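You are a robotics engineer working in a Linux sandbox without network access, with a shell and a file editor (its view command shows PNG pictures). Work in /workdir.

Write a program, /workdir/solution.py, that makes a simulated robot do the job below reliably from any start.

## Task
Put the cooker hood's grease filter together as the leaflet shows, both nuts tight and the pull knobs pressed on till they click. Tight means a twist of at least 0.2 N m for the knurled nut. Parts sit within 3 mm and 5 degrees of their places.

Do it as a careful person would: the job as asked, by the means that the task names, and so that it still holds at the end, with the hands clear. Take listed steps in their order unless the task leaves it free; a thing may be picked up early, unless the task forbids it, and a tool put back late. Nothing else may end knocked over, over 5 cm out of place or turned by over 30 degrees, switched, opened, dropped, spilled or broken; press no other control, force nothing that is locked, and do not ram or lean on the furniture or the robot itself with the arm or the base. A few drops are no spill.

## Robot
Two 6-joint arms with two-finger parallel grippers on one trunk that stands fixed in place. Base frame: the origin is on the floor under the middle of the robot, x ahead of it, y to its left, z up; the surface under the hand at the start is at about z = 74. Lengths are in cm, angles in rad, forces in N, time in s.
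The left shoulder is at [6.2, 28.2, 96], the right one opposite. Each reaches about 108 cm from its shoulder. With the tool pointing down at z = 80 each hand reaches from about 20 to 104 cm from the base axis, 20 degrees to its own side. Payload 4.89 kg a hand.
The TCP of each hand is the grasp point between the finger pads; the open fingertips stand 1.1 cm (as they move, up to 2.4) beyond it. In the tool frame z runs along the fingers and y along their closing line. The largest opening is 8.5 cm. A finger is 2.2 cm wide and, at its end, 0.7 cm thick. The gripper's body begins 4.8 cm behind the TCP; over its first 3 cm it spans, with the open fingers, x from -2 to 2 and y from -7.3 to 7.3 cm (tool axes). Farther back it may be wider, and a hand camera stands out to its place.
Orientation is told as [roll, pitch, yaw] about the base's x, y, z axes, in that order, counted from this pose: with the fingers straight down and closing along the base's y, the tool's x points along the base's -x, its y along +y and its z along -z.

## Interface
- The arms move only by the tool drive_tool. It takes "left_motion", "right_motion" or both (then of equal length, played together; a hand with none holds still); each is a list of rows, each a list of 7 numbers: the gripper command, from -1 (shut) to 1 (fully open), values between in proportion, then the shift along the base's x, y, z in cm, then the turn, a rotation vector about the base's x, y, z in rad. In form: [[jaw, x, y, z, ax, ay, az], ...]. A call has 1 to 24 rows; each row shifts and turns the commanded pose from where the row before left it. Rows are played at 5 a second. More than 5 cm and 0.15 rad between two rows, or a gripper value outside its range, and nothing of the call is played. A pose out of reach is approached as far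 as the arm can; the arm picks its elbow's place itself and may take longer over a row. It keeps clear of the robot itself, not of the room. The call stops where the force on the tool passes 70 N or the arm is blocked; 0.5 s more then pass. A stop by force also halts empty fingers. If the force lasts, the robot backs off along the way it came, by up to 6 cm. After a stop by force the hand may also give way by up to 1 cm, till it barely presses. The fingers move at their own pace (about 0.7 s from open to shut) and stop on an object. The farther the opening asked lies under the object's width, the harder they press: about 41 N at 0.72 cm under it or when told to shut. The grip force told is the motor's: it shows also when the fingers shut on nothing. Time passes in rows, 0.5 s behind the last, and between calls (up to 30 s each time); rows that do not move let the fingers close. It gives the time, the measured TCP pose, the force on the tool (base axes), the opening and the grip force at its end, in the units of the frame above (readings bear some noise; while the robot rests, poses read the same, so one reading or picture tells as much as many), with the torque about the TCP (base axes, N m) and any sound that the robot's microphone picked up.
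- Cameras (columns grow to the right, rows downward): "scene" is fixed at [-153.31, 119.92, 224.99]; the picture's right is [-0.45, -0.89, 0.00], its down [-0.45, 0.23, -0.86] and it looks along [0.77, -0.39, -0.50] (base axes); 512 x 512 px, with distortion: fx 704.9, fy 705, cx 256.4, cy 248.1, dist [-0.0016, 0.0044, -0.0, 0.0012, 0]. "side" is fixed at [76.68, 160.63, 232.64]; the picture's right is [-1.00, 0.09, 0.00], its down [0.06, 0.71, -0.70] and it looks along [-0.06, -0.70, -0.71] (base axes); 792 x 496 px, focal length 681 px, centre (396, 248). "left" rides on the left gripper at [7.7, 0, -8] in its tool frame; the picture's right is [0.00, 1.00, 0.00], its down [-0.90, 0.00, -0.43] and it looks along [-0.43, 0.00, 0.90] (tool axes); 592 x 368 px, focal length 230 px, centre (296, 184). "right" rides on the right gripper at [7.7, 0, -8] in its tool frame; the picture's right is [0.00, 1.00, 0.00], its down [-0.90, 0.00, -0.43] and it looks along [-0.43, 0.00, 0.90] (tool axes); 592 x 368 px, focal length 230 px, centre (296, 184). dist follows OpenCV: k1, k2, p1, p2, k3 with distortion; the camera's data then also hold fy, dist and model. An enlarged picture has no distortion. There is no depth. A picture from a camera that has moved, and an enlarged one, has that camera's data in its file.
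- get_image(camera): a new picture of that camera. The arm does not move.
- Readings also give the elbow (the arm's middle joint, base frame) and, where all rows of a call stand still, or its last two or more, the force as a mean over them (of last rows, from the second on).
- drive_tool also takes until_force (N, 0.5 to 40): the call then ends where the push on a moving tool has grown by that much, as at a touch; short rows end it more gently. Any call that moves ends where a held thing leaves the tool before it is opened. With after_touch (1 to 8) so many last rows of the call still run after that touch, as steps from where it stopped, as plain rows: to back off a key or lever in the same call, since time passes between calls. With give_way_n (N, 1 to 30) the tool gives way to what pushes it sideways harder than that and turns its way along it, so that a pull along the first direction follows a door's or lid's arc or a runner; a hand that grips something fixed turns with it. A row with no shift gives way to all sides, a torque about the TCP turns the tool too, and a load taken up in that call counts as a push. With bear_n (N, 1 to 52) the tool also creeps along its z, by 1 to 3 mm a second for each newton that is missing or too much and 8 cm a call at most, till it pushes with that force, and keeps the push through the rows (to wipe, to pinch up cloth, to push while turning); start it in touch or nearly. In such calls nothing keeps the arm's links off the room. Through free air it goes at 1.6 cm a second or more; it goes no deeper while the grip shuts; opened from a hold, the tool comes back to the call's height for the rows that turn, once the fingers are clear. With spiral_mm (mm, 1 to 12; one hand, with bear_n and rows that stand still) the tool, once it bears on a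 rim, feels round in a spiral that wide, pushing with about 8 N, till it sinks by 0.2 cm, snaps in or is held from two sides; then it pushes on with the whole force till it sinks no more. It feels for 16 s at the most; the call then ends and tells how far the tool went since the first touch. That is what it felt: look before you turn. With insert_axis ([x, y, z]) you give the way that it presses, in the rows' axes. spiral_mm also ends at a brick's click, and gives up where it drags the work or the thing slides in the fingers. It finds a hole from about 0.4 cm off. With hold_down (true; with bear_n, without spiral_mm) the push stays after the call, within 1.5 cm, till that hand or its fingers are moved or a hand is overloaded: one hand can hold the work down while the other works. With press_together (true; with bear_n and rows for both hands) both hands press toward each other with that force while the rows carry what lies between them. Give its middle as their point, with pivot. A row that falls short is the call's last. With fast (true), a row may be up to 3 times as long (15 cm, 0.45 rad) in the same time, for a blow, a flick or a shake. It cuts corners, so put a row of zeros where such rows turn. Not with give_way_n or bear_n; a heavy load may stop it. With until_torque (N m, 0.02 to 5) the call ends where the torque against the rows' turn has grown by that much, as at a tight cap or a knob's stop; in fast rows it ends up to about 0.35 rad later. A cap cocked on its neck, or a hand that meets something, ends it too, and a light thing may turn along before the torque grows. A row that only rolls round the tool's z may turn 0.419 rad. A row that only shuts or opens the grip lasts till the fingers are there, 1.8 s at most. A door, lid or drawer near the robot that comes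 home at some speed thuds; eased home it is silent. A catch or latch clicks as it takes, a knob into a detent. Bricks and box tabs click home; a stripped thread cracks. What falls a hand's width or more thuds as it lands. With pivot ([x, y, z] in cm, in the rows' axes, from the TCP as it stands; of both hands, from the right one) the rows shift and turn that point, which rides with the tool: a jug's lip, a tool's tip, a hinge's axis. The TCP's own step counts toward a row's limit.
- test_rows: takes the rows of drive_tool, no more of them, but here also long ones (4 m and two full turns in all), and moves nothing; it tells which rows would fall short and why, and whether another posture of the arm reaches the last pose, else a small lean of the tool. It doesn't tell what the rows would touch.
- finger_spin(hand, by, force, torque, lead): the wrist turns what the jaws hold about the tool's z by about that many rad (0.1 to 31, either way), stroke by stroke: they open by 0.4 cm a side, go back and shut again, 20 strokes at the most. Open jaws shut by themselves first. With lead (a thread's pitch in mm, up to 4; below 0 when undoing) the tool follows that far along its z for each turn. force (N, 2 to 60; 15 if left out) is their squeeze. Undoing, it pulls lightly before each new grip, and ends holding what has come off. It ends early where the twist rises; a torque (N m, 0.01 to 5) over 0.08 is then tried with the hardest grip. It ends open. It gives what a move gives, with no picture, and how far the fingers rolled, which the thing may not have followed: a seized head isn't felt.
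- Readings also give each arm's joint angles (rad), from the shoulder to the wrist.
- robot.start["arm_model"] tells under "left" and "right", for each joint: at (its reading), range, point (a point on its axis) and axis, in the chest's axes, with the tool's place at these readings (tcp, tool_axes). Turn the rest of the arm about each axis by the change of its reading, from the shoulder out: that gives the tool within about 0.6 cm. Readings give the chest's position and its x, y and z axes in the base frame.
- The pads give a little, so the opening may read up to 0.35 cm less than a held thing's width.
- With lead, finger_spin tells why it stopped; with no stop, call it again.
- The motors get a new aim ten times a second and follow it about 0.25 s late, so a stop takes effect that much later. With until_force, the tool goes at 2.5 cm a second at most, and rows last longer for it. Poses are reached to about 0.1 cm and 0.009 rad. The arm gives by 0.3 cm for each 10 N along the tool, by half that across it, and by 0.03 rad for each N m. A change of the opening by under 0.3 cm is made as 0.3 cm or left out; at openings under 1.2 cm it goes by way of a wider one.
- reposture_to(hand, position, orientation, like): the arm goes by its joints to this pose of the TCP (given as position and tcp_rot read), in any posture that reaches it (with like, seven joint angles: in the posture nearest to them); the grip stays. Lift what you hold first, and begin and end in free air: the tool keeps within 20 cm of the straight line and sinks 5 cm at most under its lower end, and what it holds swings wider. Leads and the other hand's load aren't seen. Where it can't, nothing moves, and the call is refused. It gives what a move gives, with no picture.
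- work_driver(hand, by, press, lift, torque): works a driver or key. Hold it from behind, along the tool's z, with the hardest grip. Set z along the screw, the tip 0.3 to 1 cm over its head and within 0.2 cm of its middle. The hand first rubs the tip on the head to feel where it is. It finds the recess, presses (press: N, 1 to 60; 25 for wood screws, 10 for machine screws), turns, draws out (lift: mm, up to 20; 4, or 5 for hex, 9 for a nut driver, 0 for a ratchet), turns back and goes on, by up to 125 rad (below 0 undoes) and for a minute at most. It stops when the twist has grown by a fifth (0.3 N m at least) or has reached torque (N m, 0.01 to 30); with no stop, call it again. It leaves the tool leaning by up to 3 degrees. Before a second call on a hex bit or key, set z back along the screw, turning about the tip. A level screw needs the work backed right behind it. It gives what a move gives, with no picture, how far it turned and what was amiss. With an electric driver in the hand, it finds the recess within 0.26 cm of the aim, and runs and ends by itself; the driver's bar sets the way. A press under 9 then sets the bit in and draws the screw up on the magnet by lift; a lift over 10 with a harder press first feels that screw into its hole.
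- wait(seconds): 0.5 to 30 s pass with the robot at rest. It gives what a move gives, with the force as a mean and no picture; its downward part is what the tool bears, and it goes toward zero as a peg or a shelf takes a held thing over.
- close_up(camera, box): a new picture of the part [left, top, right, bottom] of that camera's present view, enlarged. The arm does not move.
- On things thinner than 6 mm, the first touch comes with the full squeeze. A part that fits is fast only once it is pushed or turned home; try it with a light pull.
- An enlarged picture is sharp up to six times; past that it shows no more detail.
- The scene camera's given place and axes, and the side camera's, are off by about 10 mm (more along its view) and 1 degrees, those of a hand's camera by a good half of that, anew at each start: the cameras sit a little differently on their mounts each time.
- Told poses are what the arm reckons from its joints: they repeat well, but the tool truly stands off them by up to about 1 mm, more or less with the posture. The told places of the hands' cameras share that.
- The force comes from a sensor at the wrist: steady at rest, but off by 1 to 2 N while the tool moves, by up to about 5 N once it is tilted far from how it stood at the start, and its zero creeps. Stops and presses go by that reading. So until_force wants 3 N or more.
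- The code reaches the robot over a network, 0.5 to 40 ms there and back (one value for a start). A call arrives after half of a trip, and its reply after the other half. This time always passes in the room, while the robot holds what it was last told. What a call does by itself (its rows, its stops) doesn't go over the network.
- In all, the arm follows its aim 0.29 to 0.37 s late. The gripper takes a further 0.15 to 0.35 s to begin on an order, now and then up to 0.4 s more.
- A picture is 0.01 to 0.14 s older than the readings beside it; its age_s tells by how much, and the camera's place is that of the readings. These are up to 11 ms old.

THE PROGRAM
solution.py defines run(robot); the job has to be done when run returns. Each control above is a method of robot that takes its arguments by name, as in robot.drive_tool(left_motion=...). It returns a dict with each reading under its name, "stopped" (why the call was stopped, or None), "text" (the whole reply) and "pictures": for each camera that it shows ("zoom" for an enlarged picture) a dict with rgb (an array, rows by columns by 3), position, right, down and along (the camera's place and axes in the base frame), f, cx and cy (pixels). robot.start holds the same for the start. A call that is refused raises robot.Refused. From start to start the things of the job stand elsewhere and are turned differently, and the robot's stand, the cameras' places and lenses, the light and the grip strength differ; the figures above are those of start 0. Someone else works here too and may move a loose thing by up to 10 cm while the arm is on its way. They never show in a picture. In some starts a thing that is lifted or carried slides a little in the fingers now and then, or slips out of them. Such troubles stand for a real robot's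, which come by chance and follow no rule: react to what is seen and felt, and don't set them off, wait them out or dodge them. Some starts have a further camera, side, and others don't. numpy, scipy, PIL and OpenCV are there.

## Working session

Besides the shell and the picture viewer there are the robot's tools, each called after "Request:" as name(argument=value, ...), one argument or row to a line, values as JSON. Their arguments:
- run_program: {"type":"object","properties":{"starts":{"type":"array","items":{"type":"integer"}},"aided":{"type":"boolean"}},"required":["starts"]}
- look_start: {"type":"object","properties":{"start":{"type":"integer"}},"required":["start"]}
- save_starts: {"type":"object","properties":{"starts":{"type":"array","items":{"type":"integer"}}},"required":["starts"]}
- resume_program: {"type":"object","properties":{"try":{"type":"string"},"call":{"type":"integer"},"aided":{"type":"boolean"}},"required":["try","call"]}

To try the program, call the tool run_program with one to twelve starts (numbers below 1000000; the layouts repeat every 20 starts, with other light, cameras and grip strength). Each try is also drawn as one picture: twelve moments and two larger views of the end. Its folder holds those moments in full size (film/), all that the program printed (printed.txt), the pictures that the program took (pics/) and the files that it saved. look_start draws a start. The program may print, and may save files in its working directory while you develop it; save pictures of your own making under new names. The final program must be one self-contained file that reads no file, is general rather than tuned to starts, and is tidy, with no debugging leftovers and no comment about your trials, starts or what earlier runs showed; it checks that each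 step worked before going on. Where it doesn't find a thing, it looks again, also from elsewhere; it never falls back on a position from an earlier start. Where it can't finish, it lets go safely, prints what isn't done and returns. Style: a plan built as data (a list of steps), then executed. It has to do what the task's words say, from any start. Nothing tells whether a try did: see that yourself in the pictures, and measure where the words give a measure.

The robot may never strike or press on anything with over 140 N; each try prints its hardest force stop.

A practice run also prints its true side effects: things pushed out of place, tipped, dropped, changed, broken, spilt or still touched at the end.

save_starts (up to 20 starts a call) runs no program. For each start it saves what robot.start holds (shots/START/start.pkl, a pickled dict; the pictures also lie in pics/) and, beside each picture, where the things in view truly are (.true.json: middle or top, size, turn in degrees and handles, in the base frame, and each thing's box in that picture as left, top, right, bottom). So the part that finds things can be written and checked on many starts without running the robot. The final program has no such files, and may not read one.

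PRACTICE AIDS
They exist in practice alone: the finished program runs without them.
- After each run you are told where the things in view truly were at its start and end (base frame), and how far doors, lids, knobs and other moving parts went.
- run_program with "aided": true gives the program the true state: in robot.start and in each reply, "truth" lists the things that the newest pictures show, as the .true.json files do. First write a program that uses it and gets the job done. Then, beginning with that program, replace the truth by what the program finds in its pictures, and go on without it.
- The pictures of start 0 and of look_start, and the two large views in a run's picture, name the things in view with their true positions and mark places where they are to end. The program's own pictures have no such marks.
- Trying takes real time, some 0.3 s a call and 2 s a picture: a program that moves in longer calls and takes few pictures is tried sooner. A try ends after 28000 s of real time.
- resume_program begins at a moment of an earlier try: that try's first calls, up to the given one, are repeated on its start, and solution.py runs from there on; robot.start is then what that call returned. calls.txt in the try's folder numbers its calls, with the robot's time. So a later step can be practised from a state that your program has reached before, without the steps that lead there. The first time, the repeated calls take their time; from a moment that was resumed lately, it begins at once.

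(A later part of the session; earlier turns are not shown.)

Request:
run_program(
  starts=[0],
  aided=true,
)

```text
start 0: the program ran to its end; ended at 7 s after 25 calls; force stops 0; side effects: none; picture: runs/003_start0/film.png
truly, at the start (base frame, cm): filter frame middle [72.6, 5.0, 76.4], turned -90.0 degrees; grease trough middle [62.2, 24.6, 74.7], turned -97.0 degrees; grease trough middle [54.8, 37.7, 74.7], turned 12.0 degrees; grease trough middle [66.0, 42.6, 74.7], turned 129.0 degrees; grease trough middle [79.8, 24.4, 74.7], turned -89.0 degrees; grease trough middle [81.4, 35.2, 74.7], turned -87.0 degrees; grease trough middle [66.1, 54.6, 74.7], turned -109.0 degrees; baffle middle [70.5, -20.7, 74.7], turned -169.0 degrees; baffle middle [71.9, -41.9, 74.7], turned -32.0 degrees; baffle middle [62.5, -30.1, 74.7], turned 174.0 degrees; baffle middle [85.6, -8.0, 74.7], turned 170.0 degrees; baffle middle [82.2, -29.1, 74.7], turned -10.0 degrees; clamp bar middle [58.4, -4.9, 75.0], turned -89.0 degrees; knurled nut middle [92.6, -12.1, 74.7], turned 148.0 degrees; pull knob middle [86.3, 17.0, 75.4], turned -85.0 degrees; knurled nut middle [89.0, -37.4, 74.7], turned -46.0 degrees
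truly, at the end (base frame, cm): filter frame middle [72.6, 5.0, 76.4], turned -90.0 degrees; grease trough middle [62.2, 24.6, 74.7], turned -97.0 degrees; grease trough middle [54.8, 37.7, 74.7], turned 12.0 degrees; grease trough middle [66.0, 42.6, 74.7], turned 129.0 degrees; grease trough middle [79.8, 24.4, 74.7], turned -89.0 degrees; grease trough middle [81.4, 35.2, 74.7], turned -87.0 degrees; grease trough middle [66.1, 54.6, 74.7], turned -109.0 degrees; baffle middle [70.5, -20.7, 74.7], turned -169.0 degrees; baffle middle [71.9, -41.9, 74.7], turned -32.0 degrees; baffle middle [62.5, -30.1, 74.7], turned 174.0 degrees; baffle middle [85.6, -8.0, 74.7], turned 170.0 degrees; baffle middle [82.2, -29.1, 74.7], turned -10.0 degrees; clamp bar middle [58.4, -4.9, 75.0], turned -89.0 degrees; knurled nut middle [92.6, -12.1, 74.7], turned 148.0 degrees; pull knob middle [86.3, 17.0, 75.4], turned -85.0 degrees; knurled nut middle [89.0, -37.4, 74.7], turned -46.0 degrees
None [89.97, 11.95, 104.11] [0.0, -0.595, 0.004]
None [72.63, 4.99, 90.0] [-0.002, 0.421, -0.005]
None [80.03, 5.03, 85.95] [0.0, -0.396, -0.001]
```

```bash
cd /workdir; cat > mont.py <<'E'
import sys, cv2, numpy as np, glob
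# usage: mont.py out cols scale flip files...
out,cols,scale,flip=sys.argv[1],int(sys.argv[2]),float(sys.argv[3]),int(sys.argv[4])
ims=[]
for f in sys.argv[5:]:
    a=cv2.imread(f)
    if flip: a=a[::-1,::-1].copy()
    if ims and a.shape!=ims[0].shape: a=cv2.resize(a,ims[0].shape[1::-1])
    cv2.putText(a,f.split('/')[-1][:-4],(3,14),0,0.45,(0,255,255),1)
    ims.append(a)
while len(ims)%cols: ims.append(np.zeros_like(ims[0]))
m=np.vstack([np.hstack(ims[i:i+cols]) for i in range(0,len(ims),cols)])
if scale!=1: m=cv2.resize(m,None,fx=scale,fy=scale,interpolation=cv2.INTER_CUBIC if scale>1 else cv2.INTER_AREA)
cv2.imwrite(out,m)
E
ls runs/003_start0/pics/*.png; P=runs/003_start0/pics
python3 mont.py tmp/a.png 2 1.2 1 $P/008_zoom.png $P/007_zoom.png $P/006_zoom.png $P/005_zoom.png $P/004_zoom.png $P/003_zoom.png
python3 mont.py tmp/b.png 2 1.2 0 $P/010_left.png $P/01[1-8]_zoom.png
python3 mont.py tmp/c.png 2 1.2 1 $P/020_left.png $P/02[1-5]_zoom.png
```

```text
runs/003_start0/pics/000_left.png
runs/003_start0/pics/000_right.png
runs/003_start0/pics/000_scene.png
runs/003_start0/pics/000_side.png
runs/003_start0/pics/002_left.png
runs/003_start0/pics/003_zoom.png
runs/003_start0/pics/004_zoom.png
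runs/003_start0/pics/005_zoom.png
runs/003_start0/pics/006_zoom.png
runs/003_start0/pics/007_zoom.png
runs/003_start0/pics/008_zoom.png
runs/003_start0/pics/010_left.png
runs/003_start0/pics/011_zoom.png
runs/003_start0/pics/012_zoom.png
runs/003_start0/pics/013_zoom.png
runs/003_start0/pics/014_zoom.png
runs/003_start0/pics/016_zoom.png
runs/003_start0/pics/017_zoom.png
runs/003_start0/pics/018_zoom.png
runs/003_start0/pics/019_zoom.png
runs/003_start0/pics/021_left.png
runs/003_start0/pics/022_zoom.png
runs/003_start0/pics/023_zoom.png
runs/003_start0/pics/024_zoom.png
runs/003_start0/pics/025_zoom.png
runs/003_start0/pics/026_zoom.png[ WARN:0@0.010] global loadsave.cpp:275 findDecoder imread_('runs/003_start0/pics/020_left.png'): can't open/read file: check file path/integrity
Traceback (most recent call last):
  File "/workdir/mont.py", line 7, in <module>
    if flip: a=a[::-1,::-1].copy()
               ~^^^^^^^^^^^
TypeError: 'NoneType' object is not subscriptable
```

View /workdir/tmp/a.png

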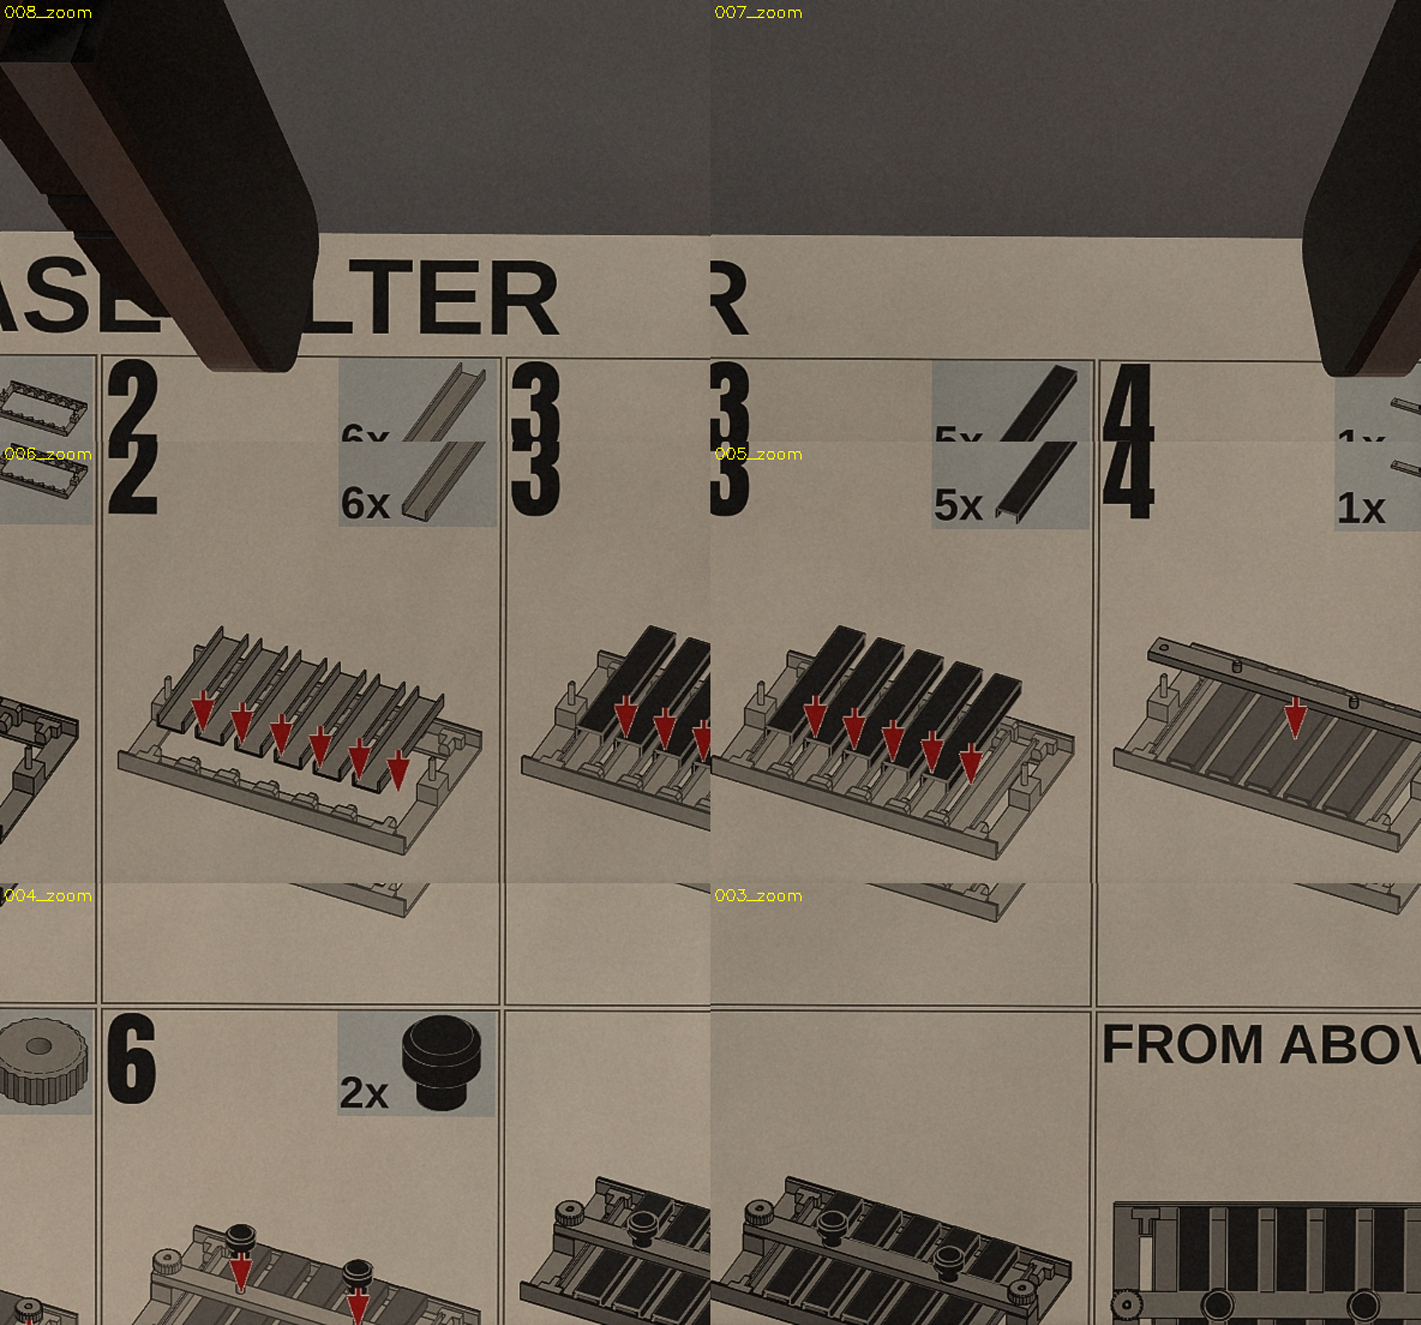

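View /workdir/tmp/b.png

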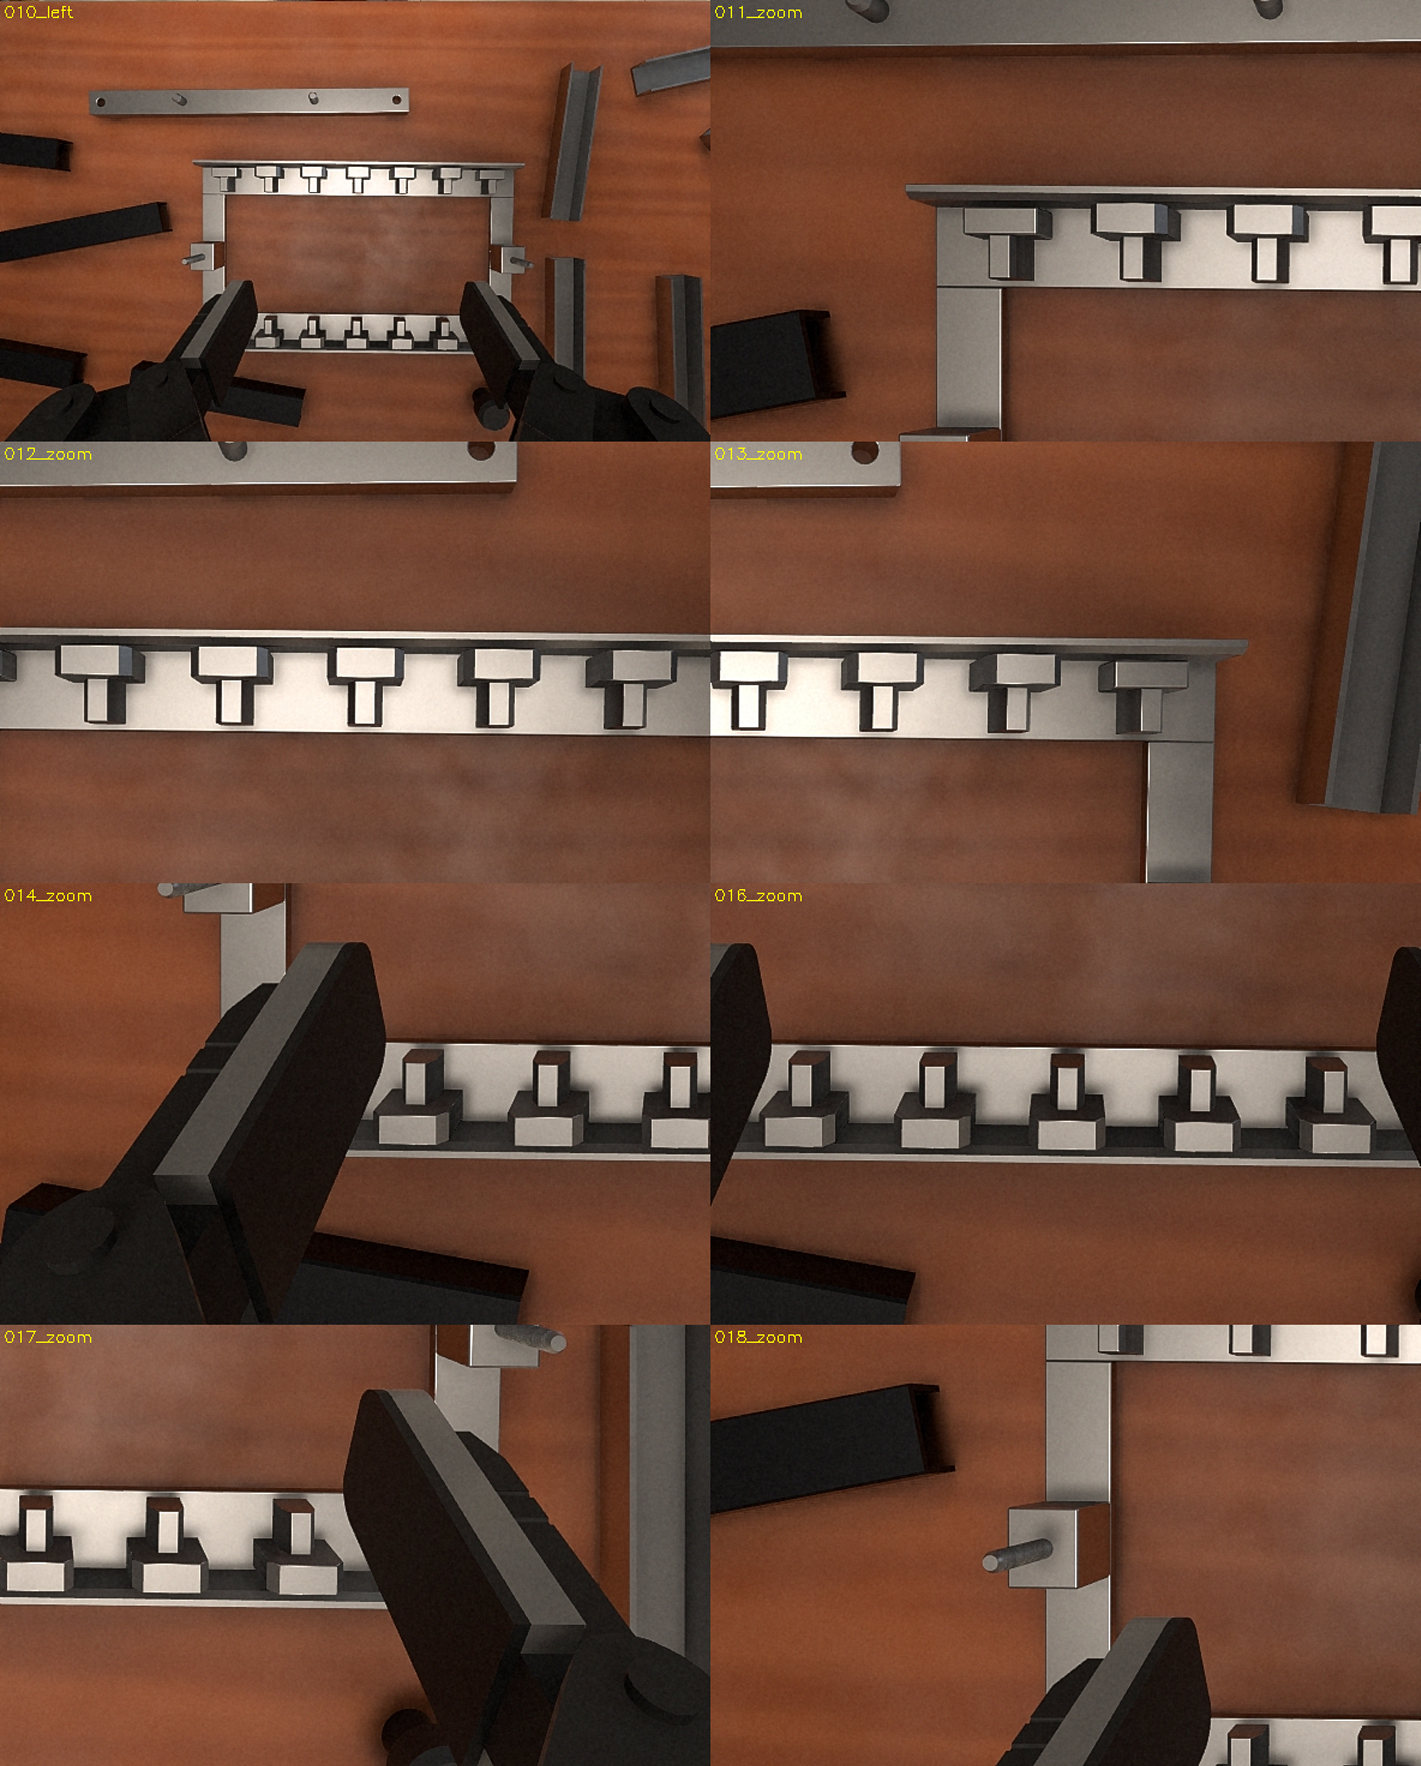

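View /workdir/tmp/c.png

```text
The path /workdir/tmp/c.png does not exist. Please provide a valid path.
```

```bash
cd /workdir; P=runs/003_start0/pics
python3 mont.py tmp/c.png 2 1.2 1 $P/021_left.png $P/02[2-6]_zoom.png
```

```text
(no output)
```

View /workdir/tmp/c.png

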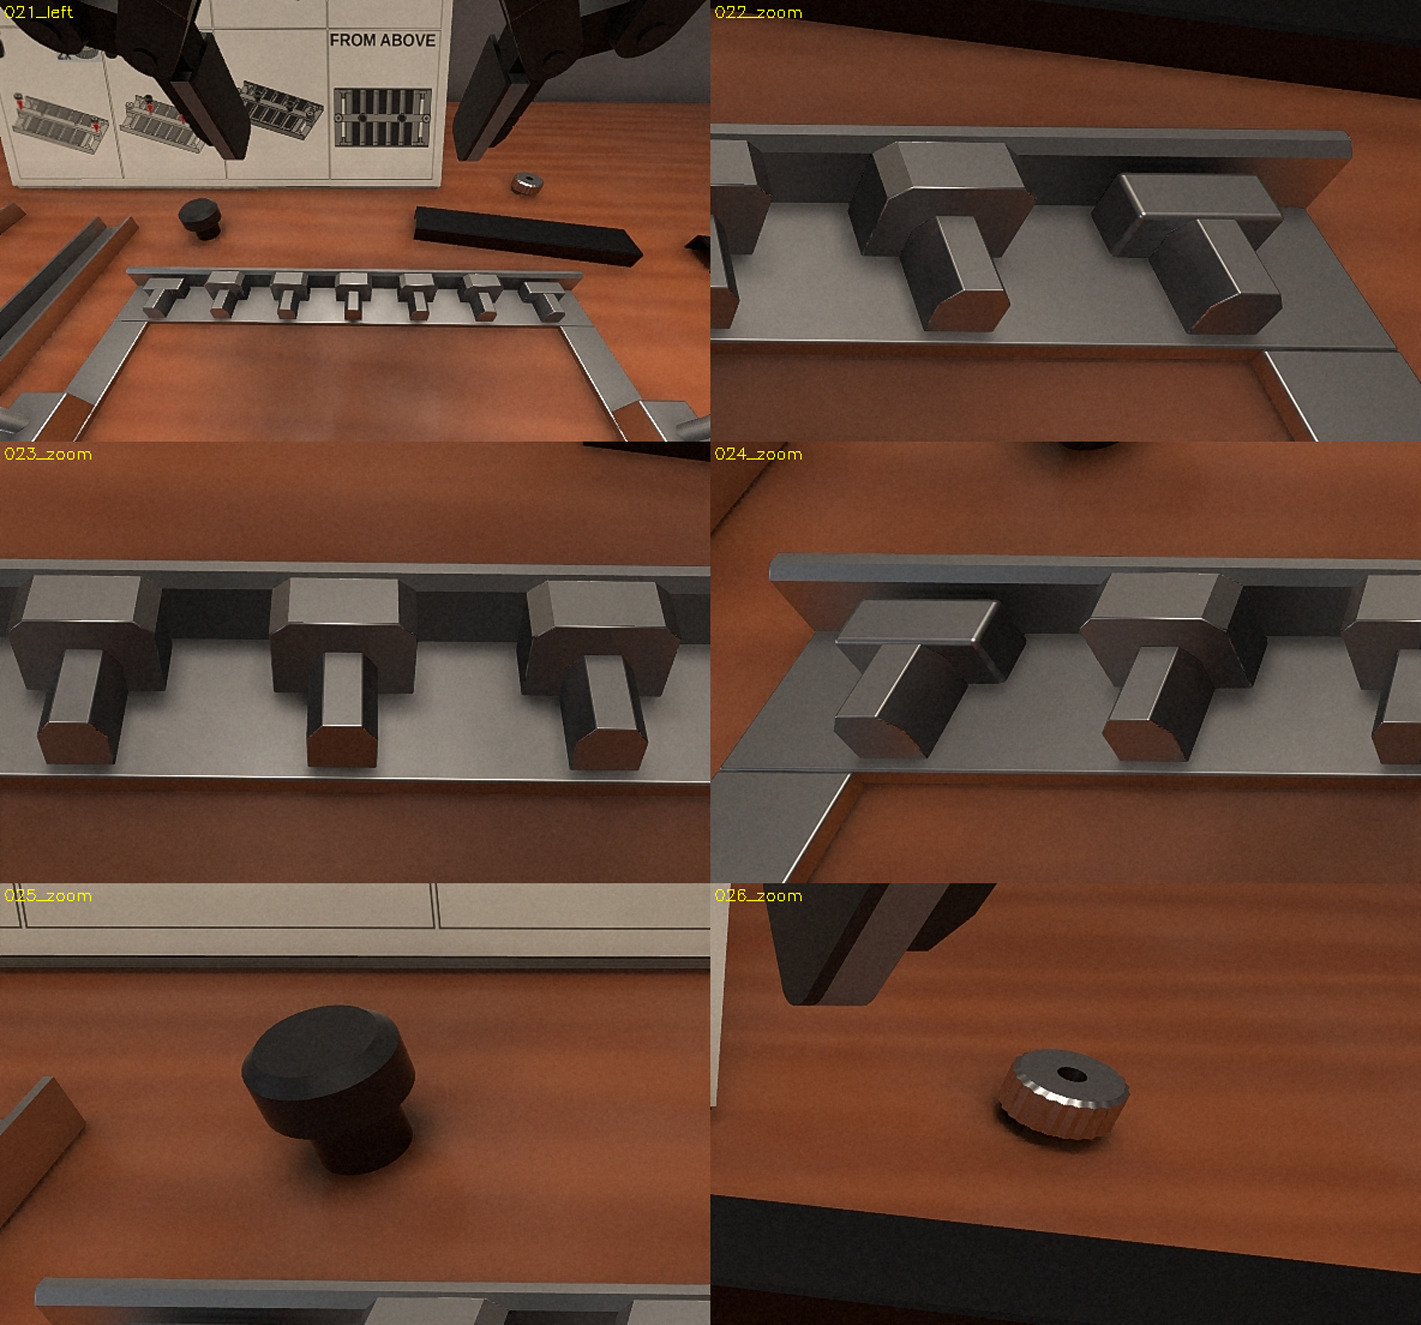

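```bash
cd /workdir; python3 - <<'E'
import json,glob,pickle,collections, numpy as np
for s in range(20):
    th={}
    for f in glob.glob(f'shots/{s}/pics/*.true.json'):
        for t in json.load(open(f))['things']:
            th[(t['name'],tuple(t['centre']))]=t
    d=pickle.load(open(f'shots/{s}/start.pkl','rb'))
    c=collections.Counter((t['name'],tuple(t['size']),t['tilt'],t['foot_top_z'][0]) for t in th.values())
    print(s,'L',d['left_position'],d['left_tcp_rot'],'R',d['right_position'],d['right_tcp_rot'],d['chest position'], d['left']['f'],d['right']['f'], d['left'].get('dist'))
    print('    ',' '.join(f'{k[0]}x{v}' for k,v in c.items()), set(k[2:] for k in c))
    for n in ('filter frame','clamp bar','knurled nut','pull knob'):
        print('    ',n,[(t['centre'][:2],t['yaw']) for t in th.values() if t['name']==n],end='')
    print()
    for n in ('grease trough','baffle'):
        a=np.array([t['centre'][:2] for t in th.values() if t['name']==n]); print('     ',n,a.min(0),a.max(0),end='')
    print()
E
```

```text
Traceback (most recent call last):
  File "<stdin>", line 9, in <module>
KeyError: 'left'
```

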